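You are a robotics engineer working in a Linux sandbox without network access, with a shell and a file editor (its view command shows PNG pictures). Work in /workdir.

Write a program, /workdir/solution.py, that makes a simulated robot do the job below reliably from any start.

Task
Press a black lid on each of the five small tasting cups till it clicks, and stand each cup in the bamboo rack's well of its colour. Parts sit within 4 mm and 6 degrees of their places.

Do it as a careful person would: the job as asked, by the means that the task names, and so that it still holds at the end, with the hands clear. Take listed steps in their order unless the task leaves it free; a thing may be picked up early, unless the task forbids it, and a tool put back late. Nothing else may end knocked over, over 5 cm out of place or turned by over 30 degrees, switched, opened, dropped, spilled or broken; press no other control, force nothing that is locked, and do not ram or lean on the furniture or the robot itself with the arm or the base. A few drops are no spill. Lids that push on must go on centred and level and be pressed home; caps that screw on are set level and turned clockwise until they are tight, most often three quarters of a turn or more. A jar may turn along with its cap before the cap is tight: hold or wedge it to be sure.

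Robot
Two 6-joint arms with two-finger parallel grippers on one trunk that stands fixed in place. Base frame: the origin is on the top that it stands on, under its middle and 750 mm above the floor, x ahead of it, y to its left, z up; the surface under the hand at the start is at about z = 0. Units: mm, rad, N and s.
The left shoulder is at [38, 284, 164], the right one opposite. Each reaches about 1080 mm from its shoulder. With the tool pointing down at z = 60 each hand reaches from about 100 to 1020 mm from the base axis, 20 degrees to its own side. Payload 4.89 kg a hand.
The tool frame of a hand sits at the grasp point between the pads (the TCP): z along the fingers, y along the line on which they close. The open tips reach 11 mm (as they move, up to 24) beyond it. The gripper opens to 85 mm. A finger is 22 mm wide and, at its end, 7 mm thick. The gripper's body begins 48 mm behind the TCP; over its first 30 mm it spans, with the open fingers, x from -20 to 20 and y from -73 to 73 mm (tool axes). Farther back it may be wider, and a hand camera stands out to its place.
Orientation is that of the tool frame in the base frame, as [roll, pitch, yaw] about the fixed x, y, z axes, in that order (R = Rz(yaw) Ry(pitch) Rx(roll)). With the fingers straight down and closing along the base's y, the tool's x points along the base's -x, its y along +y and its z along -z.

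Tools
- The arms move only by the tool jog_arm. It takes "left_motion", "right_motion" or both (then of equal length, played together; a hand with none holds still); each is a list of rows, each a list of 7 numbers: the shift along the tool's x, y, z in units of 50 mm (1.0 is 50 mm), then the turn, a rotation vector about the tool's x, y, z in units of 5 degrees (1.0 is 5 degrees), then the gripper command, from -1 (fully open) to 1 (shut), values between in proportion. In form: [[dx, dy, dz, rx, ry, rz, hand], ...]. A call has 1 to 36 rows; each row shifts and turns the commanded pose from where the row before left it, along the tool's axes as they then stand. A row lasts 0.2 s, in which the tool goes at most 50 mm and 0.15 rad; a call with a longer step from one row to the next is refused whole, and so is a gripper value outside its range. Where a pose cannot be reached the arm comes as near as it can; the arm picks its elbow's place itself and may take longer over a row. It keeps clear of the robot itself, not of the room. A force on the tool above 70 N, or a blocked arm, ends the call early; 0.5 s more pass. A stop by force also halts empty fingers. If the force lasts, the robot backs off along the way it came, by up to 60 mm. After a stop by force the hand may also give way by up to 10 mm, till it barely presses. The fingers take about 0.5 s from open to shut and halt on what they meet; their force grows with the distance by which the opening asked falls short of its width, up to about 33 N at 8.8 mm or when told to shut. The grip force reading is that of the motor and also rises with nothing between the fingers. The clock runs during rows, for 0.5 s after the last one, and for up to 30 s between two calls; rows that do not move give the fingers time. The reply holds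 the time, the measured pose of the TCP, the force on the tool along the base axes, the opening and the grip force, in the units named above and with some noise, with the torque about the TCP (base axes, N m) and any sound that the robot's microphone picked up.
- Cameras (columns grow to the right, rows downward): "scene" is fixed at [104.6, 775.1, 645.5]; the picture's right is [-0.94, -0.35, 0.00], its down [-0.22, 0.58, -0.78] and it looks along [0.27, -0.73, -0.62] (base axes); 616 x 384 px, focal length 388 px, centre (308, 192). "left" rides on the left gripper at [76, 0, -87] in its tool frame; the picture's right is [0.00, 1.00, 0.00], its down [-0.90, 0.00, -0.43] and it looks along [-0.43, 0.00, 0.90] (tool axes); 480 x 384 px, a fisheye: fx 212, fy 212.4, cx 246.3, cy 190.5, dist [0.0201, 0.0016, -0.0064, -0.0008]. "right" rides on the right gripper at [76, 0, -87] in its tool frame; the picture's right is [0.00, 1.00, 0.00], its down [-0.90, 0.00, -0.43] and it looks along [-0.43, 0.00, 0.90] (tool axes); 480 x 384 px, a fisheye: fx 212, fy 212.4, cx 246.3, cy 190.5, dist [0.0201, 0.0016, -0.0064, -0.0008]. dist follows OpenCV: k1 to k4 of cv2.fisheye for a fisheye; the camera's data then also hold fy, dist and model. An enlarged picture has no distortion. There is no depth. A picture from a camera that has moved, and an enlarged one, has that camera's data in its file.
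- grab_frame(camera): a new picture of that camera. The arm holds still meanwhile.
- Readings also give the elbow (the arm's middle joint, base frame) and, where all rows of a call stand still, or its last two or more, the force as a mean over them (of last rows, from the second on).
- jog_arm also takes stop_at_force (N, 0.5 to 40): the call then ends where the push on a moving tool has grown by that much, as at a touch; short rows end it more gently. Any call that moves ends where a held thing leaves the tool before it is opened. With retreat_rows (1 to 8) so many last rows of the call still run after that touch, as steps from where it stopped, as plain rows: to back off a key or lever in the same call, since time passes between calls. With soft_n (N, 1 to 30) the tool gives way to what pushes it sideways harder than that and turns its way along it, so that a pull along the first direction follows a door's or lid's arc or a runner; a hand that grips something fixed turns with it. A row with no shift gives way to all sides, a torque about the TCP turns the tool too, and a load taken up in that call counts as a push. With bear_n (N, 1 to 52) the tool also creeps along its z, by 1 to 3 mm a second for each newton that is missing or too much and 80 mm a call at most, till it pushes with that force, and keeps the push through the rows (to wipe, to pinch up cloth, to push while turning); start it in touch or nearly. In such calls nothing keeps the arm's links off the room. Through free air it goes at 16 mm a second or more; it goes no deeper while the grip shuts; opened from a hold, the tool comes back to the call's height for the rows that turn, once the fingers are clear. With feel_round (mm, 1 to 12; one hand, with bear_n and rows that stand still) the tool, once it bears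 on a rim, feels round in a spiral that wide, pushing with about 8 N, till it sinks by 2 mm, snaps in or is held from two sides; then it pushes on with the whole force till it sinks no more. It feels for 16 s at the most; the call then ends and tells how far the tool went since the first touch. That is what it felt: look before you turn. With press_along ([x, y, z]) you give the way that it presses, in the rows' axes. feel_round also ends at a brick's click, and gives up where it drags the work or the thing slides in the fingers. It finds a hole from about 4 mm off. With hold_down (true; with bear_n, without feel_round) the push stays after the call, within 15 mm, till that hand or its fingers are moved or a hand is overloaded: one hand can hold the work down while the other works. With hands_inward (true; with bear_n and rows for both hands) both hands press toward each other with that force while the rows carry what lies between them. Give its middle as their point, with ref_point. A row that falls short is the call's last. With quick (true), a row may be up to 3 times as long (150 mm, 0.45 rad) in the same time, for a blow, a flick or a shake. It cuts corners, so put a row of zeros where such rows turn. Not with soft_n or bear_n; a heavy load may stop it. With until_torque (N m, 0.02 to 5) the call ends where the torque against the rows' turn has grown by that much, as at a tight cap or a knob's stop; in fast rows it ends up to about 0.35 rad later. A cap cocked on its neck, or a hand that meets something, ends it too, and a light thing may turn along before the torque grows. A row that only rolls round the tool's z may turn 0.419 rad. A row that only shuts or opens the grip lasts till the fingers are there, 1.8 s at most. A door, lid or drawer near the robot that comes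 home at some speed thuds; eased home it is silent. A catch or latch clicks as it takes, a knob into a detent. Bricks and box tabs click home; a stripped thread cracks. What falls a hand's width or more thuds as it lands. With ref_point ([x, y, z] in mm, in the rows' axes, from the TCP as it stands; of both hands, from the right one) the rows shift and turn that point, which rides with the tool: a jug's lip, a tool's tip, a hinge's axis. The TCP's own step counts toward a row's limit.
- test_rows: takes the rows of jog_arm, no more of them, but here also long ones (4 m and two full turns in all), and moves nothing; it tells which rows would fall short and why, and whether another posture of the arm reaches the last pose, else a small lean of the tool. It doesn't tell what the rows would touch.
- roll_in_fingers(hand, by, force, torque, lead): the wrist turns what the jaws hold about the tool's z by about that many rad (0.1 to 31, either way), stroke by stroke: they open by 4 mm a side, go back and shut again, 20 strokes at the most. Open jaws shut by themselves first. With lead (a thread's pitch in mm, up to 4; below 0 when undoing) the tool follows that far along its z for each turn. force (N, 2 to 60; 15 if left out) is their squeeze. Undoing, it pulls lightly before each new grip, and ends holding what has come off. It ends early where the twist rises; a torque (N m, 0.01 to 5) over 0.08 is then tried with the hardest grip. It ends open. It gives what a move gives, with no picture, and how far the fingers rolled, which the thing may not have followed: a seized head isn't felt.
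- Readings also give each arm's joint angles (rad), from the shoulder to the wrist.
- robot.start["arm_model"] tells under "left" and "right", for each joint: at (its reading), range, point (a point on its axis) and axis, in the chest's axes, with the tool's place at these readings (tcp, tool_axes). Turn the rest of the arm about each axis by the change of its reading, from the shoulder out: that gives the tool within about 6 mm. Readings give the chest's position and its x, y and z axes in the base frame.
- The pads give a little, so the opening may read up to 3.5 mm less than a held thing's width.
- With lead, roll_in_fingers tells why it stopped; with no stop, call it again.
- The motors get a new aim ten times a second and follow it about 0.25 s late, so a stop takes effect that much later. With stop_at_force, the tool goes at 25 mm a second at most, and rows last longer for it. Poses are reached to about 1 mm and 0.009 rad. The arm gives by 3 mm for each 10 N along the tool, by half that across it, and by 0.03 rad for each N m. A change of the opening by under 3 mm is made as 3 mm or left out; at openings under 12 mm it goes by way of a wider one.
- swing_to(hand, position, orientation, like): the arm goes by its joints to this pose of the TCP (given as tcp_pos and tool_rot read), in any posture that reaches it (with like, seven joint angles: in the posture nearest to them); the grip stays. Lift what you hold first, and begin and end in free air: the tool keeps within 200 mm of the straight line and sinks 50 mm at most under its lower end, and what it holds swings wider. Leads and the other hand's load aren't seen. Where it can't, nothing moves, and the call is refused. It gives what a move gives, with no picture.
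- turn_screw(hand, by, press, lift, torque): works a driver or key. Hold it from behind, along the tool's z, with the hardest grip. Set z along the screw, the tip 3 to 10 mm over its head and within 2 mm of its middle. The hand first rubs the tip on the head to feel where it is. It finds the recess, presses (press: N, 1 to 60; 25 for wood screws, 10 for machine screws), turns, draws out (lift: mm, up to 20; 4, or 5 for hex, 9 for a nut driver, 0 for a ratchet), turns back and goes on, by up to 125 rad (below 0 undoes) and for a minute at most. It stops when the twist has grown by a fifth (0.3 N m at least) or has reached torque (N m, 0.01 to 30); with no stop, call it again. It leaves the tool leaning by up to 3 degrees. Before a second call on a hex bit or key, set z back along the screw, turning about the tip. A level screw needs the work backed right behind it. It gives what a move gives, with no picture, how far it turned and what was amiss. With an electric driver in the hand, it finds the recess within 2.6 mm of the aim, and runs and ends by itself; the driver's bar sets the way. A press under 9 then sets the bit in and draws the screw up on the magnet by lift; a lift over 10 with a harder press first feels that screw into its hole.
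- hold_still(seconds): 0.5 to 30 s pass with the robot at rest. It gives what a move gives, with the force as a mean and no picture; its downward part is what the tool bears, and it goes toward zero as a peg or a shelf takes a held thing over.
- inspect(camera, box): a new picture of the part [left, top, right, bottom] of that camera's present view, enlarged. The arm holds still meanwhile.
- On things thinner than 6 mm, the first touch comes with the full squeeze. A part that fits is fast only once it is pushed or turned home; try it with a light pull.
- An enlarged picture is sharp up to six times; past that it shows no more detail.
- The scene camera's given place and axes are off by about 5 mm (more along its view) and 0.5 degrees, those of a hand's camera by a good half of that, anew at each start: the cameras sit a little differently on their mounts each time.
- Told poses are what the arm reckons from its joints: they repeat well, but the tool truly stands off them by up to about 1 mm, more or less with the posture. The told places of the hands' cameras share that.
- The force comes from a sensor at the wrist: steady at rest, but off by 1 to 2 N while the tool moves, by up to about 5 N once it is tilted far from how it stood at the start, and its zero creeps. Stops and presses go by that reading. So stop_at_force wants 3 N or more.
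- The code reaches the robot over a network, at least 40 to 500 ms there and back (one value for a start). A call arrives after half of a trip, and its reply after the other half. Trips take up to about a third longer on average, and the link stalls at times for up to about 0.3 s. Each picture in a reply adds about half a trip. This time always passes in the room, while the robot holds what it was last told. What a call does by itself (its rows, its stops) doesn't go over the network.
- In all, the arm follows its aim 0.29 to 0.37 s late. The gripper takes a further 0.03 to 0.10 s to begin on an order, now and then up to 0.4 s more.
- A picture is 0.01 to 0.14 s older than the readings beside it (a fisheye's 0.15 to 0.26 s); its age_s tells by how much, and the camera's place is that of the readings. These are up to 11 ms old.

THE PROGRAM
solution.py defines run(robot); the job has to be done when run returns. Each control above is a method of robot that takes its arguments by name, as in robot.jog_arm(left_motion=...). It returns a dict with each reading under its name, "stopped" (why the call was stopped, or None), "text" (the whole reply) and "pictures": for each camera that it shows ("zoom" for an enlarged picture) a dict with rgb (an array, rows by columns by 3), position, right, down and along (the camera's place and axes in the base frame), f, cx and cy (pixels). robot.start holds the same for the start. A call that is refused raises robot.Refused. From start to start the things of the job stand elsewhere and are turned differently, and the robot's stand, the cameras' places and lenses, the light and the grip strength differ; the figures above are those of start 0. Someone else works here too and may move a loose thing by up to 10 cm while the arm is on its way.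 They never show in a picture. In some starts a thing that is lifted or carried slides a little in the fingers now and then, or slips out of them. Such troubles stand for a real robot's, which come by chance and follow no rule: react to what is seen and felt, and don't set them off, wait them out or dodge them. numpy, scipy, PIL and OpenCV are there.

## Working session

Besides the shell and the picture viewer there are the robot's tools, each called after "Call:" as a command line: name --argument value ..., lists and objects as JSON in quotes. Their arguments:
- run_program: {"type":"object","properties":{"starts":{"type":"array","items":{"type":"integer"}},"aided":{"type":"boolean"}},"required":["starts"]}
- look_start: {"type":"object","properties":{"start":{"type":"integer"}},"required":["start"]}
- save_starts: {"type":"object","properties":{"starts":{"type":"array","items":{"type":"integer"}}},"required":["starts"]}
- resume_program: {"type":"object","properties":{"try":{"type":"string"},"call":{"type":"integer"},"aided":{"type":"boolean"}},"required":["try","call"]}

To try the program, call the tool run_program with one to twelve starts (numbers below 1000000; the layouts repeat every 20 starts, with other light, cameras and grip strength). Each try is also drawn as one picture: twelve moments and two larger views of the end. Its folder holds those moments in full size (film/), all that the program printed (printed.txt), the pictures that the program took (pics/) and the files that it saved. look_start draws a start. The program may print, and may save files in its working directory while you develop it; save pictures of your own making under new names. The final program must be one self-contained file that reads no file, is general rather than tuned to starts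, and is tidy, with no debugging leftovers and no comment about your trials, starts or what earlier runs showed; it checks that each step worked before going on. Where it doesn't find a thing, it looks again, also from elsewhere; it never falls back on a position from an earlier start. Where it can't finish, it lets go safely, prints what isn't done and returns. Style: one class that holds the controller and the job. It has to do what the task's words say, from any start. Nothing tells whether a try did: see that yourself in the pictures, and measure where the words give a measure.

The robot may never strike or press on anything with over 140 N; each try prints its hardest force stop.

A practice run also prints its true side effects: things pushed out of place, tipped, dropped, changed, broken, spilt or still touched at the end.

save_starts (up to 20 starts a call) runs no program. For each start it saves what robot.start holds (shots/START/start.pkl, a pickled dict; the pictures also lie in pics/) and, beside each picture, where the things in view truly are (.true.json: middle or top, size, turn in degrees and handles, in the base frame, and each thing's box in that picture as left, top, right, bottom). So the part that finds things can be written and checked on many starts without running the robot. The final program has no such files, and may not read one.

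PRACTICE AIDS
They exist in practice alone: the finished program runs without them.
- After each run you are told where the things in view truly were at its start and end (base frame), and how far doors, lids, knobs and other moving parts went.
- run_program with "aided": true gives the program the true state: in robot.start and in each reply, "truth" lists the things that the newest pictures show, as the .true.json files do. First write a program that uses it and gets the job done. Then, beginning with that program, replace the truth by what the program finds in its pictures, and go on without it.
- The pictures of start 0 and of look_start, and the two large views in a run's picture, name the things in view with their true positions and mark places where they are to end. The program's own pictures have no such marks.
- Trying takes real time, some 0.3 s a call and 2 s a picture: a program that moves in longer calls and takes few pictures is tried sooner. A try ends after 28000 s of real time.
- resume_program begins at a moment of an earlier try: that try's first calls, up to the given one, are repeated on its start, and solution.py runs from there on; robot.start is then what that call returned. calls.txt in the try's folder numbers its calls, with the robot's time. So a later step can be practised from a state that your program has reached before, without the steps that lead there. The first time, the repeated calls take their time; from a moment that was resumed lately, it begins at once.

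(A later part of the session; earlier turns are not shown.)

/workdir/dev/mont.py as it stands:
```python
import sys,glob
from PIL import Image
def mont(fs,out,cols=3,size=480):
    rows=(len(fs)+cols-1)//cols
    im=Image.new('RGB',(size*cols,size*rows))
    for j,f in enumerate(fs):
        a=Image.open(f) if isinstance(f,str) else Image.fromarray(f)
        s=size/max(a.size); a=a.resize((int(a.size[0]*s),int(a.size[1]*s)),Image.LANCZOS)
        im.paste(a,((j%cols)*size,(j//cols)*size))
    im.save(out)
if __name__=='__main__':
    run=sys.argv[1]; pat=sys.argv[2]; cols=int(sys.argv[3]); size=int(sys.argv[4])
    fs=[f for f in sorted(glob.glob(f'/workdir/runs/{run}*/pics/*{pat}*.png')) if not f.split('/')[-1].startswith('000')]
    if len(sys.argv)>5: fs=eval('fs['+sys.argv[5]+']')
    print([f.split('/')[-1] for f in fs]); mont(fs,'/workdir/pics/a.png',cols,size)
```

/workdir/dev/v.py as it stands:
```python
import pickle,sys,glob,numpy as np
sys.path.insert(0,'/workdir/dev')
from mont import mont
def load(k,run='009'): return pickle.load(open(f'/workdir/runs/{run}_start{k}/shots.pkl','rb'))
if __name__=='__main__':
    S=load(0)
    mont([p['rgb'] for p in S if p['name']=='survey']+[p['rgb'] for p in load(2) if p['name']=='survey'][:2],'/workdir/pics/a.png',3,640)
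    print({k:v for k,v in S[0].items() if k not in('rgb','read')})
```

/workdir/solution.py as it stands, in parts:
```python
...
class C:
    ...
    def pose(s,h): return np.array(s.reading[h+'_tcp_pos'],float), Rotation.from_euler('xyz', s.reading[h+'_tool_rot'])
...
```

```bash
cd /workdir && cat > src/a_head.py <<'E'
"""Lid five tasting cups and stand each in the rack's well of its colour.

Lengths are in mm, angles in degrees and forces in N, in the robot's base frame.
"""
from itertools import product
from types import SimpleNamespace as Record

import cv2
import numpy as np
from scipy.optimize import least_squares
from scipy.spatial.transform import Rotation

UP = np.array([0.0, 0.0, 1.0])
SIDES = {"left": 1, "right": -1}

# Board and rack: half sizes and the heights of their tops. The rack's x points away from its labels.
BOARD_HALF, BOARD_TOP = np.array([165.0, 390.0]), 12.0
RACK_HALF, RACK_TOP = np.array([43.0, 195.0]), 38.0
WELL_X, WELL_YS, WELL_RADIUS, WELL_FLOOR = 10.0, np.arange(2, -3, -1) * 78.0, 22.2, 18.0
LABEL_NEAR, LABEL_FAR, LABEL_HALF = -39.0, -19.5, 31.0

# Cups and lids are bodies of revolution, given as (height, radius) rings.
CUP_HEIGHT, LID_SEAT = 64.0, 58.0
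CUP_WALL = ((0.0, 18.3), (61.5, 24.6))
CUP_RIM = ((61.6, 25.2), (62.7, 26.0), (63.8, 25.2))
CUP_MOUTH = ((63.0, 23.5),)
LID = ((0.0, 29.0), (7.0, 29.0), (15.0, 22.5))

# The area that is searched for things, and the grid on which it is mapped.
AREA_LOW, AREA_HIGH, AREA_CELL = np.array([60.0, -500.0]), np.array([620.0, 500.0]), 4.0


def unit(vector):
    return vector / np.maximum(np.linalg.norm(vector, axis=-1, keepdims=True), 1e-9)


def facing(yaw=0.0, tilt=0.0):
    """Tool rotation with the fingers down; a positive tilt swings them toward the camera's side."""
    return Rotation.from_euler("ZY", [yaw, 180.0 + tilt], degrees=True)


def spun(points, angle):
    """Points turned about the vertical."""
    return Rotation.from_euler("z", angle, degrees=True).apply(points)


def frame_of(axis):
    """Rows x, y, z of a frame whose z is the axis (or of one frame for each axis)."""
    side = unit(np.cross(axis, [0.31, 0.83, 0.46]))
    return np.stack([side, np.cross(axis, side), axis], axis=-2)


def rings(profile, count=48):
    """Points on the rings of a profile, about the z axis."""
    angles = np.arange(count) * 2 * np.pi / count
    return np.array([[r * np.cos(a), r * np.sin(a), h] for h, r in profile for a in angles])


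def project(view, points):
    local = (points - view.position) @ view.axes
    return view.centre + view.focal * local[..., :2] / np.maximum(local[..., 2:], 1.0)


def sample(image, pixels):
    """Values of an image at sub-pixel places given as rows by columns by (u, v)."""
    return cv2.remap(image, pixels.astype(np.float32), None, cv2.INTER_LINEAR, borderMode=cv2.BORDER_CONSTANT)


def chroma(logs):
    """Red-green and yellow-blue parts of log colours; they do not depend on brightness."""
    return logs @ np.array([[0.707, 0.408], [-0.707, 0.408], [0.0, -0.816]], np.float32)
E
cat > src/b_vision.py <<'E'
    # ------------------------------------------------------------------ pictures

    def make_view(self, hand, picture, pose, opening):
        """A picture with its camera, and the mask of the pixels that the gripper leaves free."""
        rgb = cv2.GaussianBlur(picture["rgb"].astype(np.float32), (0, 0), 0.7)
        view = Record(hand=hand, tool=pose[1], told_position=np.array(picture["position"]),
                      told_axes=np.column_stack([picture[key] for key in ("right", "down", "along")]),
                      focal=picture["f"], centre=np.array([picture["cx"], picture["cy"]]) - 0.5,
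                      logs=np.log(rgb + 8.0), free=np.ones(rgb.shape[:2], np.float32))
        self.mount(view, self.mounts[hand])
        for low, high in self.gripper_boxes(opening)[:5]:
            corners = np.array(list(product(*zip(low - 2, high + 2))))
            self.hide(view, pose[0] + pose[1].apply(corners))
        return view

    @staticmethod
    def mount(view, error):
        """Corrects the camera's told place by the error of its mount (shift and turn in tool axes)."""
        turn = Rotation.from_rotvec(view.tool.apply(error[3:]), degrees=True)
        view.position = view.told_position + view.tool.apply(error[:3])
        view.axes = turn.as_matrix() @ view.told_axes

    @staticmethod
    def hide(view, points):
        hull = cv2.convexHull(np.clip(project(view, points), -9999, 9999).astype(np.int32))
        cv2.fillConvexPoly(view.free, hull, 0.0)

    # ------------------------------------------------------------------ fitting models to edges

    @staticmethod
    def find_edges(view, pixels, normals, dark, reach, slack):
        """Offsets along the normals to the contour in the picture, and the strength of each edge.

        The contour is first shifted as a whole by up to reach pixels; each point then moves by up
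        to slack. Where dark is set, only edges with the darker side inward count."""
        span = int(1.5 * reach + slack) + 3
        places = pixels[:, None] + np.arange(-span, span + 1)[:, None] * normals[:, None]
        across = normals[:, None, ::-1] * [1.0, -1.0]
        logs = sum(sample(view.logs, places + shift * across) for shift in (-1.5, 0.0, 1.5)) / 3
        free = sample(view.free, places) > 0.99
        step = np.roll(logs, -1, axis=1) - np.roll(logs, 1, axis=1)
        size = np.where(dark[:, None], np.maximum(step.mean(axis=2), 0.0), np.linalg.norm(step, axis=2) / 1.5)
        size *= free & np.roll(free, 2, axis=1) & np.roll(free, -2, axis=1)
        strength = size / (size + 0.12)
        rows = np.arange(len(pixels))
        shifts = np.array(list(product(np.arange(-int(reach), int(reach) + 1), repeat=2)))
        columns = np.rint(shifts @ normals.T).astype(int) + span
        middle = columns[np.argmax(cv2.blur(strength, (2 * int(slack / 2) + 1, 1))[rows, columns].sum(axis=1))]
        near = np.abs(np.arange(2 * span + 1) - middle[:, None]) / slack
        peak = np.argmax(size * np.maximum(1.0 - 0.5 * near ** 2, 0.0) * (near <= 1.0), axis=1).clip(1, 2 * span - 1)
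        before, at, after = (size[rows, peak + k] for k in (-1, 0, 1))
        fraction = np.clip(0.5 * (after - before) / np.maximum(2 * at - before - after, 1e-6), -0.5, 0.5)
        return peak + fraction - span, strength[rows, peak] * (at >= np.maximum(before, after))

    def fit(self, views, contour, image, guess, spread, reach):
        """Parameters that lay a model's contour on the edges in the views, and how well it lies (0 to 1).

        contour(view, parameters) gives the two ends of short pieces in the model's frame, and which of
        them bound something dark; image(view, parameters, points) gives their pixels and pixels per mm."""
        guess = values = np.array(guess, float)
        quality = 0.0
        for whole, slack in ((reach, 2.0), (0.0, 1.5), (0.0, 1.0)):
            marks = []
            for view in views:
                starts, ends, dark = contour(view, values)
                pixels, scale = image(view, values, starts)
                normals = unit(image(view, values, ends)[0] - pixels)[:, ::-1] * [1.0, -1.0]
                seen = sample(view.free, pixels[None])[0] > 0.99
                if seen.sum() >= 12:
                    offsets, strength = self.find_edges(view, pixels[seen], normals[seen], dark[seen],
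                                                        whole * scale, max(slack * scale, 1.6))
                    marks.append((view, starts[seen], pixels[seen] + offsets[:, None] * normals[seen],
                                  normals[seen], strength, max(0.35 * scale, 0.6)))
            if not marks:
                return guess, 0.0
            weights = np.concatenate([mark[4] for mark in marks])

            def misses(trial):
                return np.concatenate([((image(view, trial, points)[0] - found) * normals).sum(axis=1) / noise
                                       for view, points, found, normals, _, noise in marks])

            def residuals(trial):
                miss = misses(trial)
                return np.concatenate([np.sign(miss) * np.sqrt(weights * np.log1p(miss ** 2)), (trial - guess) / spread])

            values = least_squares(residuals, values, x_scale=spread, max_nfev=25).x
            quality = np.mean(np.minimum(weights / 0.4, 1.0) * (np.abs(misses(values)) < 1.5))
        return values, quality

    @staticmethod
    def pixels_and_scale(view, points):
        return project(view, points), view.focal / np.linalg.norm(points.mean(axis=0) - view.position)

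    @staticmethod
    def rectangle(low, high, height, pitch):
        corners = np.array([[*low, height], [high[0], low[1], height], [*high, height], [low[0], high[1], height]])
        starts, ends = [], []
        for first, second in zip(corners, np.roll(corners, -1, axis=0)):
            along = np.arange(pitch / 2, np.linalg.norm(second - first) - pitch / 3, pitch)
            starts.append(first + along[:, None] * unit(second - first))
            ends.append(starts[-1] + unit(second - first))
        return np.vstack(starts), np.vstack(ends)

    def rack_contour(self):
        pieces = []
        for y in WELL_YS:
            pieces.append(self.rectangle((LABEL_NEAR, y - LABEL_HALF), (LABEL_FAR, y + LABEL_HALF), RACK_TOP, 4.0))
            well = rings([(RACK_TOP, WELL_RADIUS)], 24)
            pieces.append((well + [WELL_X, y, 0], spun(well, 2.0) + [WELL_X, y, 0]))
        starts, ends = map(np.vstack, zip(*pieces))
        return starts, ends, np.zeros(len(starts), bool)

    @staticmethod
    def laid(pose, points):
        """Points of the board or the rack in the base frame; pose is x, y and yaw."""
        return spun(points, pose[2]) + [pose[0], pose[1], 0.0]

    def fit_flat(self, views, contour, guess, reach):
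        def image(view, pose, points):
            return self.pixels_and_scale(view, self.laid(pose, points))
        return self.fit(views, lambda *_: contour, image, guess, np.array([10.0, 10.0, 3.0]), reach)

    def fit_mount(self, hand, views):
        """Finds the error of a camera's mount, along with the rack's pose, from views of the rack."""
        def image(view, values, points):
            self.mount(view, values[3:])
            return self.pixels_and_scale(view, self.laid(values, points))
        contour = self.rack_contour()
        spread = np.array([10.0, 10.0, 3.0, 3.0, 3.0, 3.0, 0.4, 0.4, 0.4])
        values, quality = self.fit(views, lambda *_: contour, image, [*self.rack, *np.zeros(6)], spread, 9.0)
        return values[:3], values[3:], quality

    @staticmethod
    def gripper_boxes(opening):
        """Boxes round the fingers, their links, the body, the camera and the wrist, in tool axes."""
        half, tip = opening / 2, fingertip(opening)
        boxes = [((-11, half, tip - 38), (11, half + 8, tip)),
                 ((-11, -half - 8, tip - 38), (11, -half, tip)),
                 ((-18, half - 6, -48), (18, half + 32, tip - 37)),
                 ((-18, -half - 32, -48), (18, 6 - half, tip - 37)),
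                 ((-20, -73, -78), (20, 73, -48)),
                 ((-40, -62, -150), (40, 62, -78)),
                 ((40, -25, -120), (100, 25, -70)),
                 ((-60, -60, -290), (60, 60, -150))]
        return np.array(boxes, float)
E
cat >> src/a_head.py <<'E'


def fingertip(opening):
    """How far the fingertips reach beyond the TCP."""
    return np.interp(opening, [0, 25, 45, 58, 70, 85], [24.3, 24.2, 22.4, 19.9, 16.6, 11.1])
E
cat > dev/build.py <<'E'
import glob,sys
def source():
    parts=sorted(glob.glob('/workdir/src/[a-z]_*.py'))
    txt=[open(p).read().rstrip('\n')+'\n' for p in parts]
    out=txt[0]
    if 'class TastingFlight' not in out: out+='\n\nclass TastingFlight:\n'
    for t in txt[1:]: out+='\n'+t
    return out
if __name__=='__main__':
    s=source()
    open('/workdir/dev/flight.py','w').write(s)
    for tail in sys.argv[1:]: s+='\n\n'+open(tail).read()
    open('/workdir/solution.py','w').write(s)
E
cat > dev/off.py <<'E'
import sys; sys.path.insert(0,'/workdir/dev')
import build; open('/workdir/dev/flight.py','w').write(build.source())
import flight; from flight import *
from v import load, mont
def blank():
    F=TastingFlight.__new__(TastingFlight); F.mounts={h:np.zeros(6) for h in SIDES}; return F
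def toview(F,p):
    h=p['hand']; t=p['tool']
    v=F.make_view(h,p,(np.array(t[h+'_tcp_pos']),Rotation.from_euler('xyz',t[h+'_tool_rot'])),t[h+'_opening']); v.rgb=p['rgb']; v.src=p; return v
def truth(S):
    T={}
    for p in S:
        for t in (p.get('truth') or p.get('read',{}).get('truth',[])): T[(t['name'],tuple(t['centre']))]=t
    return list(T.values())
def draw(v,pts,col=(0,255,0),im=None,up=2):
    im=cv2.resize((v.rgb*np.where(v.free[...,None]>0,1,.6)).astype(np.uint8),None,fx=up,fy=up,interpolation=cv2.INTER_CUBIC) if im is None else im
    for u in project(v,pts): cv2.circle(im,tuple(int(x) for x in np.clip((u+.5)*up*16-8,-1e5,1e5)),16,col,-1,cv2.LINE_AA,4)
    return im
E
cat > dev/t1.py <<'E'
from off import *
import time
for run,ks,name in (('010',(0,2,4,11,14,17,19,28),'calib'),('009',(0,2,9,10,19,34),'calibzoom')):
  for k in ks:
    S=load(k,run); F=blank(); r=[t for t in truth(S) if 'rack' in t['name']][0]['centre']
    for h in SIDES:
        F.rack=np.array([r[0]+2,r[1]-2,0.5]); V=[toview(F,p) for p in S if p['name']==name and p['hand']==h]
        t=time.time(); rack,m,q=F.fit_mount(h,V)
        print(run,k,h,(rack-[r[0],r[1],0]).round(2),m.round(2),round(q,2),round(time.time()-t,1))
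        if k==4 and h=='left': mont([draw(v,F.laid(rack,F.rack_contour()[0])) for v in V],'/workdir/pics/a.png',2,960)
E
python3 dev/t1.py
```

```text
010 0 left [0.16 0.43 0.14] [-0.95 -3.74 -5.57 -0.61 -0.37 -0.32] 0.39 0.2
010 0 right [-1.56  0.14  0.02] [ 0.81  0.85 -8.23  0.45 -0.26 -0.01] 0.49 0.1
010 2 left [-0.43  0.06  0.3 ] [ 5.82 -4.82 -8.48 -0.7  -0.19 -0.42] 0.55 0.2
010 2 right [-2.03 -0.17 -0.32] [-0.17  1.83 -5.32  0.15  0.45  0.26] 0.58 0.1
010 4 left [-1.1   0.71  0.47] [ 1.06 -5.97 -6.73 -0.81 -0.17 -0.5 ] 0.58 0.2
010 4 right [-0.24 -1.47  0.01] [ 1.18  1.81 -6.04  0.19 -0.18 -0.01] 0.67 0.1
010 11 left [-1.7   0.91  0.59] [ 1.7   1.3  -3.21 -0.14  0.35 -0.55] 0.61 0.1
010 11 right [-2.45 -1.33  0.22] [ 5.08 -1.7  -3.47  0.52 -0.26 -0.46] 0.56 0.1
010 14 left [-0.75 -0.41 -0.04] [ 1.32 -2.95 -6.01 -0.59 -0.37 -0.02] 0.4 0.1
010 14 right [-1.22 -0.4   0.13] [ 4.12  0.66 -8.29  0.71 -0.47 -0.12] 0.62 0.1
010 17 left [-0.32  1.2   0.13] [-1.22 -0.62 -5.54 -0.64 -0.12  0.06] 0.67 0.2
010 17 right [-1.02 -0.72  0.42] [ 4.83  5.49 -4.42  0.4  -0.41 -0.4 ] 0.45 0.1
010 19 left [-0.33  1.16  0.21] [ 0.66 -0.56 -0.57 -0.04  0.02 -0.59] 0.62 0.1
010 19 right [-1.18 -1.94 -0.13] [ 2.14 -0.42 -8.01  0.24 -0.28  0.16] 0.58 0.1
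010 28 left [-2.49  0.63  0.3 ] [-0.24 -1.5  -4.74  0.02  0.1  -0.06] 0.66 0.1
010 28 right [0.23 0.53 0.55] [ 0.27  0.86 -4.93  0.65 -0.62 -0.1 ] 0.59 0.2
009 0 left [ 0.36 -0.14  0.18] [ 1.91 -2.2  -5.72 -0.13 -0.85 -0.4 ] 0.51 0.2
009 0 right [-0.92  0.51 -0.2 ] [ 3.21  1.56 -8.94  0.64 -0.69  0.22] 0.5 0.2
009 2 left [-0.48 -0.61  0.07] [ 9.64 -4.36 -8.72 -0.62 -0.81 -0.19] 0.6 0.2
009 2 right [-1.53  0.37 -0.49] [ 3.11  1.3  -5.28  0.05 -0.15  0.45] 0.62 0.1
009 9 left [-0.86 -0.87  0.42] [ 4.14 -1.67 -4.8  -0.28 -0.42 -0.7 ] 0.7 0.1
009 9 right [-0.52  0.59 -0.66] [ 1.67  0.15 -1.52  0.22 -0.29  0.81] 0.69 0.1
009 10 left [-0.91 -0.1   0.27] [ 4.9  -3.31 -6.89 -0.15 -0.51 -0.33] 0.66 0.2
009 10 right [0.98 0.47 0.03] [ 7.05  1.8  -4.35  0.6  -0.76  0.09] 0.47 0.2
009 19 left [-0.06  0.62  0.83] [ 2.78 -2.66 -1.17 -0.31 -0.31 -1.27] 0.75 0.2
009 19 right [-1.02 -0.85 -0.45] [ 4.21 -0.59 -8.32  0.04 -0.51  0.49] 0.64 0.1
009 34 left [-0.37  1.16  1.02] [ 1.71 -0.82 -0.59 -0.42  0.04 -0.86] 0.75 0.2
009 34 right [-0.71 -0.65 -0.61] [ 6.94  1.47 -8.94  0.14 -0.37  0.41] 0.65 0.2
```

View /workdir/pics/a.png

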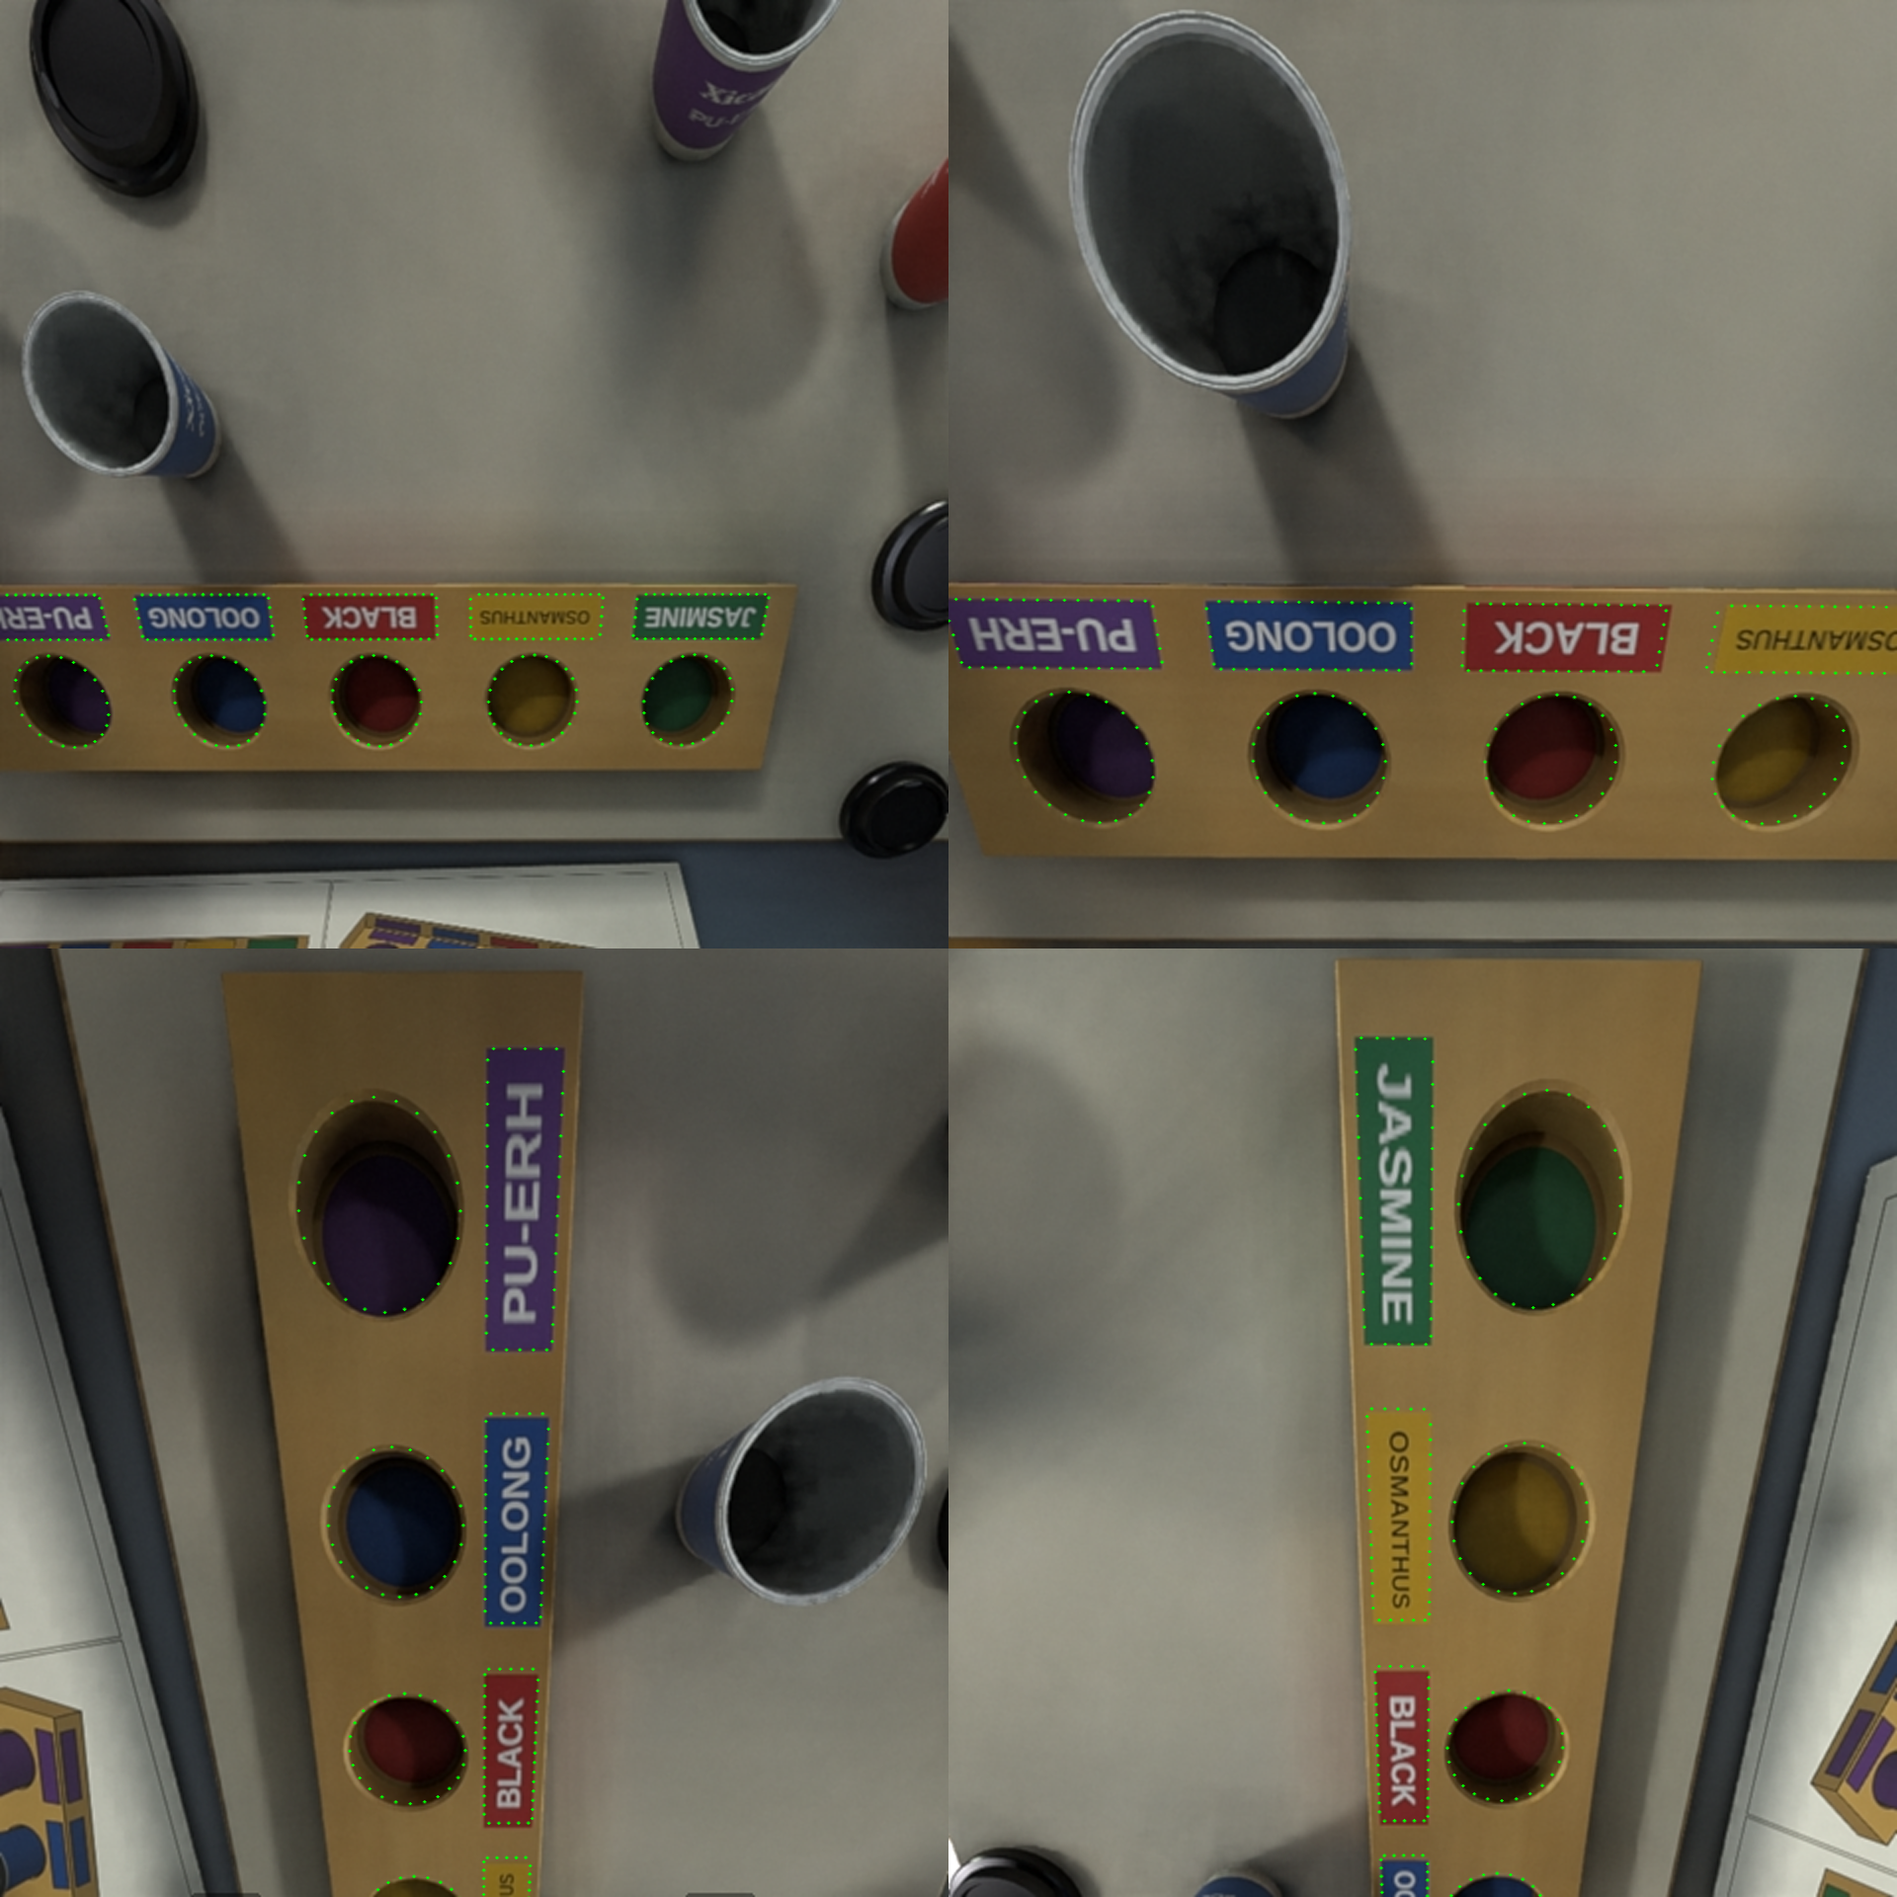

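```bash
cd /workdir && cat > dev/t2.py <<'E'
from off import *
def labels(F):
    P=[F.rectangle((LABEL_NEAR,y-LABEL_HALF),(LABEL_FAR,y+LABEL_HALF),RACK_TOP,3.0) for y in WELL_YS]
    a,b=map(np.vstack,zip(*P)); return a,b,np.zeros(len(a),bool)
R=[]
for run,ks,name in (('010',(0,2,4,11,14,17,19,28),'calib'),('009',(0,2,9,10,19,34),'calibzoom')):
  for k in ks:
    S=load(k,run); F=blank(); r=[t for t in truth(S) if 'rack' in t['name']][0]['centre']
    for h in SIDES:
        V=[toview(F,p) for p in S if p['name']==name and p['hand']==h]
        for v in V: v.f0=v.focal
        C=labels(F)
        def image(view,x,P):
            F.mount(view,x[3:9]); view.focal=view.f0*(1+x[12]/100)
            i=np.rint(P[:,1]/78); Q=P.copy(); Q[:,1]=i*x[9]+(P[:,1]-i*78)*x[10]/31; Q[:,0]=-29.25+(P[:,0]+29.25)*x[11]/19.5
            return F.pixels_and_scale(view,F.laid(x,Q))
        g=[r[0],r[1],0,0,0,0,0,0,0,76,30,19,0]; sp=np.array([10,10,3,3,3,3,.4,.4,.4,3,3,3,3.])
        x,q=F.fit(V,lambda *_:C,image,g,sp,9); 
        g[9:]=x[9:]; x,q=F.fit(V,lambda *_:C,image,g,sp,9)
        x[:2]-=r[:2]; R.append(x); 
        if k in(0,2,4): print(run,k,h,x.round(2),round(q,2))
print(np.mean(R,0).round(2)); print(np.std(R,0).round(2))
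E
python3 dev/t2.py
```

```text
010 0 left [ 6.600e-01 -3.000e-02 -0.000e+00 -2.610e+00 -3.300e-01  1.300e+00
  2.100e-01 -2.300e-01 -1.900e-01  7.576e+01  2.966e+01  1.840e+01
 -1.900e-01] 0.96
010 0 right [-7.000e-01  4.200e-01 -2.000e-02 -1.470e+00 -4.900e-01 -1.350e+00
  2.100e-01 -9.000e-02 -7.000e-02  7.591e+01  2.968e+01  1.833e+01
 -3.200e-01] 0.98
010 2 left [-7.000e-02 -2.300e-01 -5.000e-02  4.920e+00 -1.660e+00 -2.090e+00
 -5.000e-02 -2.300e-01 -3.000e-02  7.591e+01  2.979e+01  1.859e+01
 -2.800e-01] 1.0
010 2 right [-1.12  0.17 -0.32 -2.09  0.12  2.42 -0.15  0.47  0.2  76.02 29.84 18.59
 -0.48] 0.95
010 4 left [-7.000e-01  6.600e-01  5.000e-02  4.800e-01 -2.770e+00  1.970e+00
 -1.800e-01 -3.200e-01 -5.000e-02  7.604e+01  2.984e+01  1.859e+01
 -3.600e-01] 0.99
010 4 right [ 6.000e-02 -4.400e-01 -4.000e-02 -4.100e-01  6.100e-01  9.700e-01
 -1.300e-01 -3.000e-02  1.000e-02  7.596e+01  2.988e+01  1.873e+01
 -1.500e-01] 0.99
009 0 left [ 8.100e-01 -2.000e-02 -7.000e-02 -3.040e+00 -3.200e-01 -2.100e-01
  2.300e-01 -2.000e-02 -1.300e-01  7.574e+01  2.968e+01  1.851e+01
  5.800e-01] 0.96
009 0 right [-6.100e-01  3.900e-01 -1.100e-01 -2.470e+00 -1.400e-01 -7.900e-01
  2.900e-01  5.000e-02  1.000e-02  7.585e+01  2.970e+01  1.845e+01
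 -6.200e-01] 0.99
009 2 left [-1.300e-01 -2.300e-01 -1.000e-02  3.770e+00 -1.820e+00 -1.330e+00
 -6.000e-02  0.000e+00 -7.000e-02  7.574e+01  2.976e+01  1.862e+01
 -3.500e-01] 0.99
009 2 right [-1.26  0.24 -0.23 -1.56 -0.67  2.23 -0.32  0.41  0.11 76.04 29.88 18.67
 -0.45] 0.98
[-3.500e-01  4.000e-02 -1.000e-02 -7.000e-02 -4.400e-01  1.560e+00
  2.000e-02 -2.000e-02 -6.000e-02  7.587e+01  2.977e+01  1.859e+01
 -1.900e-01]
[0.73 0.54 0.16 2.15 1.47 2.49 0.2  0.21 0.21 0.47 0.26 0.16 0.34]
```

```bash
cd /workdir && sed -i 's/np.arange(2, -3, -1) \* 78.0/np.arange(2, -3, -1) * 76.0/; s/^LABEL_NEAR, LABEL_FAR, LABEL_HALF = .*/LABEL_NEAR, LABEL_FAR, LABEL_HALF = -38.9, -20.3, 29.8/' src/a_head.py && cat > dev/t2.py <<'E'
from off import *
np.set_printoptions(suppress=True,linewidth=150)
def labels(F):
    P=[F.rectangle((LABEL_NEAR,y-LABEL_HALF),(LABEL_FAR,y+LABEL_HALF),RACK_TOP,3.0) for y in WELL_YS]
    a,b=map(np.vstack,zip(*P)); return a,b,np.zeros(len(a),bool)
R=[];W=[];O=[];acc=[]
for run,ks,name in (('010',(0,2,4,11,14,17,19,28),'calib'),('009',(0,2,9,10,19,34),'calibzoom')):
  for k in ks:
    S=load(k,run); F=blank(); r=[t for t in truth(S) if 'rack' in t['name']][0]['centre']
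    for h in SIDES:
        V=[toview(F,p) for p in S if p['name']==name and p['hand']==h]
        F.rack=np.array([r[0],r[1],0.]); C=labels(F); F.rack_contour=lambda:C
        rack,m,q=F.fit_mount(h,V); del F.rack_contour
        R.append(np.r_[rack-[r[0],r[1],0],m,q])
        for v in V: F.mount(v,m)
        X,Y=np.meshgrid(np.arange(-48,48,.1),np.arange(-38,38,.1),indexing='ij')
        for v in V:
            for y in WELL_YS:
                c=F.laid(rack,np.array([[10,y,38]]))[0]; d=v.position-c
                if np.hypot(*d[:2])/d[2]<0.22:
                    uv=project(v,F.laid(rack,np.c_[X.ravel(),Y.ravel()+y,np.full(X.size,38)])).reshape(*X.shape,2)
                    if sample(v.free,uv).min()>.9: acc.append(sample(v.logs,uv))
print(np.mean(R,0).round(2)); print(np.std(R,0).round(2)); print(len(acc))
A=np.mean([a-a[850:880].mean((0,1))+np.log([170,130,70]) for a in acc],0); im=np.clip(np.exp(A)-8,0,255).astype(np.uint8)
g=np.linalg.norm(np.gradient(A,axis=0),axis=2); gy=np.linalg.norm(np.gradient(A,axis=1),axis=2)
from scipy.signal import find_peaks
p=g[:,360:400].mean(1); print([(round(-48+i*.1,1),round(p[i]*100,1)) for i in find_peaks(p,height=.002)[0]])
p=gy[560:600].mean(0); print([(round(-38+i*.1,1),round(p[i]*100,1)) for i in find_peaks(p,height=.002)[0]])
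cv2.imwrite('/workdir/pics/a.png',im[...,::-1])
E
python3 dev/t2.py
```

```text
[ 0.    0.09  0.01  0.16 -0.51  1.1   0.01 -0.02 -0.08  0.96]
[0.72 0.51 0.16 2.15 1.47 2.74 0.2  0.21 0.23 0.03]
70
[(np.float64(-46.4), np.float64(0.6)), (np.float64(-45.4), np.float64(0.5)), (np.float64(-43.3), np.float64(2.2)), (np.float64(-42.2), np.float64(3.1)), (np.float64(-38.8), np.float64(3.2)), (np.float64(-33.6), np.float64(4.0)), (np.float64(-32.1), np.float64(3.5)), (np.float64(-28.5), np.float64(1.8)), (np.float64(-25.9), np.float64(2.6)), (np.float64(-20.4), np.float64(3.9)), (np.float64(-15.9), np.float64(0.3)), (np.float64(-14.0), np.float64(5.9)), (np.float64(-12.6), np.float64(13.4)), (np.float64(-9.9), np.float64(1.7)), (np.float64(-7.2), np.float64(0.8)), (np.float64(-6.9), np.float64(0.8)), (np.float64(-5.3), np.float64(0.3)), (np.float64(-4.3), np.float64(0.5)), (np.float64(-3.8), np.float64(0.5)), (np.float64(-3.0), np.float64(0.5)), (np.float64(-2.3), np.float64(0.5)), (np.float64(-2.0), np.float64(0.5)), (np.float64(-1.7), np.float64(0.5)), (np.float64(-0.6), np.float64(0.4)), (np.float64(1.0), np.float64(0.2)), (np.float64(1.7), np.float64(0.2)), (np.float64(4.0), np.float64(0.3)), (np.float64(7.5), np.float64(1.4)), (np.float64(7.7), np.float64(1.4)), (np.float64(19.0), np.float64(0.2)), (np.float64(21.4), np.float64(0.6)), (np.float64(23.2), np.float64(2.0)), (np.float64(26.0), np.float64(2.8)), (np.float64(30.0), np.float64(7.0)), (np.float64(32.1), np.float64(2.6)), (np.float64(42.6), np.float64(5.8)), (np.float64(44.2), np.float64(1.0)), (np.float64(45.4), np.float64(1.1))]
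[(np.float64(-23.1), np.float64(2.4)), (np.float64(-21.3), np.float64(9.9)), (np.float64(-19.5), np.float64(6.7)), (np.float64(-16.7), np.float64(1.6)), (np.float64(-14.8), np.float64(0.9)), (np.float64(-13.0), np.float64(0.6)), (np.float64(-10.8), np.float64(0.5)), (np.float64(-10.0), np.float64(0.5)), (np.float64(-9.5), np.float64(0.5)), (np.float64(-9.1), np.float64(0.5)), (np.float64(-6.7), np.float64(1.4)), (np.float64(-5.2), np.float64(1.1)), (np.float64(-4.8), np.float64(1.1)), (np.float64(-3.3), np.float64(0.8)), (np.float64(-2.3), np.float64(0.7)), (np.float64(-1.9), np.float64(0.6)), (np.float64(-0.8), np.float64(0.5)), (np.float64(0.8), np.float64(0.3)), (np.float64(1.1), np.float64(0.3)), (np.float64(7.6), np.float64(0.3)), (np.float64(8.2), np.float64(0.2)), (np.float64(9.2), np.float64(0.3)), (np.float64(9.5), np.float64(0.3)), (np.float64(10.9), np.float64(0.5)), (np.float64(12.5), np.float64(0.4)), (np.float64(13.7), np.float64(0.7)), (np.float64(15.0), np.float64(0.8)), (np.float64(16.9), np.float64(2.0)), (np.float64(19.6), np.float64(3.9)), (np.float64(21.4), np.float64(6.1)), (np.float64(23.1), np.float64(2.8))]
```

View /workdir/pics/a.png

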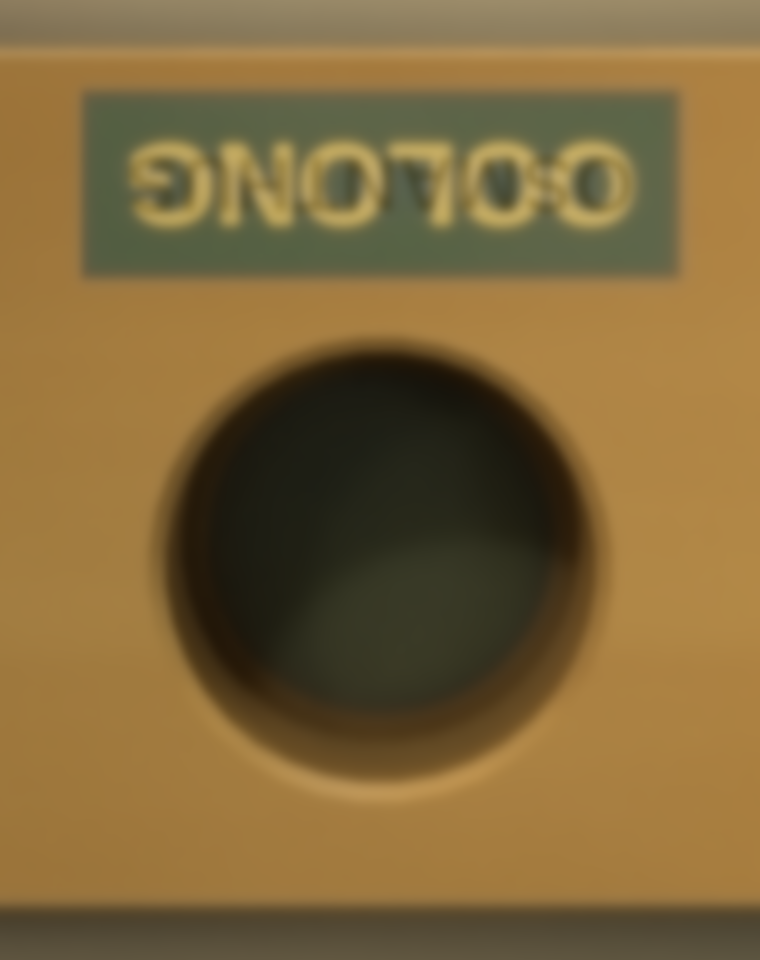

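```bash
cd /workdir && python3 - <<'E'
import re
s=open('src/a_head.py').read()
s=s.replace("WELL_X, WELL_YS, WELL_RADIUS, WELL_FLOOR = 10.0, np.arange(2, -3, -1) * 76.0, 22.2, 18.0","WELL_X, WELL_YS, WELL_RADIUS, WELL_FLOOR = 9.1, np.arange(2, -3, -1) * 76.0, 21.4, 18.0")
open('src/a_head.py','w').write(s)
s=open('src/b_vision.py').read()
a=s.index("    def rack_contour"); b=s.index("    @staticmethod\n    def laid")
s=s[:a]+'''    def rack_contour(self):
        labels = [self.rectangle((LABEL_NEAR, y - LABEL_HALF), (LABEL_FAR, y + LABEL_HALF), RACK_TOP, 3.0)
                  for y in WELL_YS]
        return tuple(map(np.concatenate, zip(*labels)))

'''+s[b:]
s=s.replace("        return np.vstack(starts), np.vstack(ends)\n","        return np.vstack(starts), np.vstack(ends), np.zeros(sum(map(len, starts)), bool)\n")
open('src/b_vision.py','w').write(s)
E
cat > src/c_find.py <<'E'
    # ------------------------------------------------------------------ finding the board and the rack

    @staticmethod
    def mosaic(views, layer, height):
        """What the views show at each cell of the area on a level plane; NaN where a view does not see it."""
        x, y = np.meshgrid(*(np.arange(low, high, AREA_CELL) for low, high in zip(AREA_LOW, AREA_HIGH)), indexing="ij")
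        cells = np.dstack([x, y, np.full_like(x, height)])
        maps = []
        for view in views:
            pixels = project(view, cells)
            values = sample(layer(view), pixels)
            values[sample(view.free, pixels) < 0.99] = np.nan
            maps.append(values)
        return np.ma.masked_invalid(maps)

    @staticmethod
    def find_rectangle(chart, half):
        """Pose of the rectangle of this size that stands out most from its border in a chart of the area."""
        span = int((np.hypot(*half) + 30) / AREA_CELL)
        x, y = np.mgrid[-span:span + 1, -span:span + 1] * AREA_CELL
        best = (-np.inf, None)
        for yaw in range(-30, 31, 1):
            local = spun(np.column_stack([x.ravel(), y.ravel(), 0 * x.ravel()]), -yaw)[:, :2]
            outside = (np.abs(local) - half).max(axis=1).reshape(x.shape)
            kernel = (-np.sign(outside) * (np.abs(outside) < 24)).astype(np.float32)
            score = cv2.filter2D(chart.astype(np.float32), -1, kernel, borderType=cv2.BORDER_REPLICATE)
            cell = np.unravel_index(np.argmax(score), score.shape)
            if score[cell] > best[0]:
                best = (score[cell], np.array([*(AREA_LOW + AREA_CELL * np.array(cell)), yaw]))
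        return best[1]

    def find_board(self, views):
        red = self.mosaic(views, lambda view: view.logs[..., 0] - np.median(view.logs[..., 0]), BOARD_TOP)
        guess = self.find_rectangle(np.ma.median(red, axis=0).filled(0.0), BOARD_HALF)
        return self.fit_flat(views, self.rectangle(-BOARD_HALF, BOARD_HALF, BOARD_TOP, 10.0), guess, 8.0)

    def balance(self, views):
        """Takes each camera's colour cast from the board."""
        spots = self.laid(self.board, np.array(list(product(range(-150, 151, 15), range(-370, 371, 15), [BOARD_TOP]))))
        for hand in SIDES:
            shown = [sample(view.logs, project(view, spots)[None])[sample(view.free, project(view, spots)[None]) > 0.99]
                     for view in views if view.hand == hand]
            self.cast[hand] = np.median(chroma(np.vstack(shown)), axis=0)

    def tint(self, view):
        return chroma(view.logs) - self.cast[view.hand]

    def find_rack(self, views):
        vivid = self.mosaic(views, lambda view: np.minimum(np.linalg.norm(self.tint(view), axis=2), 0.4), RACK_TOP)
        guess = self.find_rectangle(np.ma.median(vivid, axis=0).filled(0.0), RACK_HALF)
        return self.fit_flat(views, self.rack_contour(), guess, 8.0)

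    def read_labels(self, views):
        """The tint of each well's label."""
        tints = []
        for y in WELL_YS:
            border = self.rectangle((LABEL_NEAR + 2.5, y - LABEL_HALF + 2.5), (LABEL_FAR - 2.5, y + LABEL_HALF - 2.5),
                                    RACK_TOP, 2.0)[0]
            pixels = [project(view, self.laid(self.rack, border))[None] for view in views]
            tints.append(np.median(np.vstack([sample(self.tint(view), at)[sample(view.free, at) > 0.99]
                                              for view, at in zip(views, pixels)]), axis=0))
        return np.array(tints)
E
cat >> dev/off.py <<'E'
np.set_printoptions(suppress=True,linewidth=170)
def setup(k,run='010',verbose=False):
    S=load(k,run); F=blank(); F.cast={}; T=truth(S)
    V=[toview(F,p) for p in S if p['name']=='survey']
    F.board,qb=F.find_board(V); F.balance(V); F.rack,qr=F.find_rack(V)
    r=[t for t in T if 'rack' in t['name']][0]['centre']
    if verbose: print(k,'board',(F.board-[r[0]-70,r[1],0]).round(1),round(qb,2),'rack',(F.rack-[r[0],r[1],0]).round(1),round(qr,2))
    CV=[]
    for h in SIDES:
        C=[toview(F,p) for p in S if p['name']=='calib' and p['hand']==h]; CV+=C
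        F.rack,F.mounts[h],q=F.fit_mount(h,C)
    for v in V+CV: F.mount(v,F.mounts[v.hand])
    F.labels=F.read_labels(CV)
    return F,V,CV,T
E
cat > dev/t3.py <<'E'
from off import *
import time
cols=['green','yellow','red','blue','purple']
pol=lambda c:'%4d/%.2f'%(np.degrees(np.arctan2(c[1],c[0])),np.hypot(*c))
for k in (0,2,4,11,14,17,19,28):
    t=time.time(); F,V,CV,T=setup(k,verbose=True)
    print('   lab',[pol(c) for c in F.labels],round(time.time()-t,1))
    for h in SIDES:
      out=[]
      for c in cols:
        t=[t for t in T if t['name'].startswith(c+' tast')][0]; C=np.array(t['centre']); A=[]
        for v in V:
            d=v.position-C; a=np.arctan2(d[1],d[0])
            if np.hypot(*d[:2])>130 and not t['tilt'] and v.hand==h:
                uv=project(v,np.array([[C[0]+22*np.cos(a+e),C[1]+22*np.sin(a+e),C[2]+z] for e in np.linspace(-1,1,9) for z in (-15,-10,-5,0,5,10,15)]))[None]
                A.append(sample(F.tint(v),uv)[sample(v.free,uv)>.99])
        A=np.vstack(A) if A else []
        out.append(pol(np.median(A,0)) if len(A) else '    -    ')
      print('   cup',out)
E
python3 dev/t3.py
```

```text
0 board [-4.   0.  -0.2] 0.42 rack [-2.6  1.5 -0.1] 0.64
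   lab ['-169/0.47', '  81/0.82', '  27/0.69', '-113/0.70', ' -63/0.44'] 0.9
   cup ['-178/0.29', '  80/0.79', '  28/0.53', '-108/0.37', ' -70/0.24']
   cup [' 178/0.14', '  78/0.55', '  30/0.70', '-112/0.51', ' -71/0.26']
2 board [ 0.6 -2.9  0.1] 0.43 rack [-0.1  0.5  1. ] 0.46
   lab ['-172/0.48', '  80/0.85', '  27/0.72', '-113/0.71', ' -65/0.46'] 1.1
   cup ['-178/0.28', '  73/0.33', '  29/0.38', '    -    ', ' -69/0.26']
   cup ['-177/0.22', '  79/0.82', '  22/0.27', '    -    ', ' -65/0.31']
4 board [-2.3  0.1  0. ] 0.51 rack [-0.7 -2.   0.2] 0.59
   lab ['-171/0.50', '  80/0.87', '  27/0.74', '-114/0.75', ' -64/0.48'] 0.9
   cup [' 178/0.32', '  81/0.92', '  32/0.49', '-111/0.39', ' -58/0.21']
   cup ['-179/0.16', '  78/0.51', '  31/0.70', '-109/0.36', ' -57/0.37']
11 board [ 2.2 -2.9 -0. ] 0.49 rack [3.5 2.3 0. ] 0.54
   lab ['-173/0.50', '  81/0.89', '  27/0.73', '-114/0.74', ' -67/0.49'] 0.9
   cup ['-169/0.21', '  80/0.83', '  32/0.50', '    -    ', ' -72/0.16']
   cup [' 177/0.32', '  74/0.31', '  30/0.53', '    -    ', ' -61/0.34']
14 board [-1.6  7.5 -0.2] 0.34 rack [-2.4  3.9  1. ] 0.43
   lab ['-172/0.49', '  81/0.86', '  27/0.71', '-114/0.73', ' -66/0.48'] 1.0
   cup ['-177/0.23', '  82/0.78', '  12/0.22', '-107/0.35', '    -    ']
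   cup [' 172/0.20', '  74/0.38', '  -6/0.10', '-108/0.30', '    -    ']
17 board [-0.7 -4.3  0.8] 0.3 rack [-1.  -1.6  0.1] 0.58
   lab ['-171/0.48', '  81/0.84', '  26/0.73', '-114/0.75', ' -64/0.46'] 0.9
   cup ['-179/0.23', '  79/0.79', '  25/0.25', '-108/0.34', ' -59/0.28']
   cup ['-178/0.17', '  77/0.57', '  28/0.53', '-110/0.42', ' -65/0.25']
19 board [-1.8 -1.5 -0.2] 0.3 rack [-0.5 -0.3 -0. ] 0.58
   lab ['-172/0.47', '  80/0.83', '  27/0.71', '-114/0.72', ' -67/0.48'] 0.9
   cup [' 179/0.18', '    -    ', '  27/0.45', '-116/0.72', ' -63/0.22']
   cup ['-176/0.14', '    -    ', '  27/0.55', '-109/0.32', ' -59/0.34']
28 board [-2.3  2.6  0.2] 0.47 rack [-3.2  2.8  1.5] 0.43
   lab ['-173/0.46', '  80/0.84', '  27/0.72', '-114/0.74', ' -65/0.48'] 1.0
   cup ['-171/0.18', '  83/0.87', '  21/0.35', '-111/0.44', ' -69/0.32']
   cup [' 178/0.35', '  81/0.42', '  24/0.32', '-113/0.55', ' -69/0.25']
```

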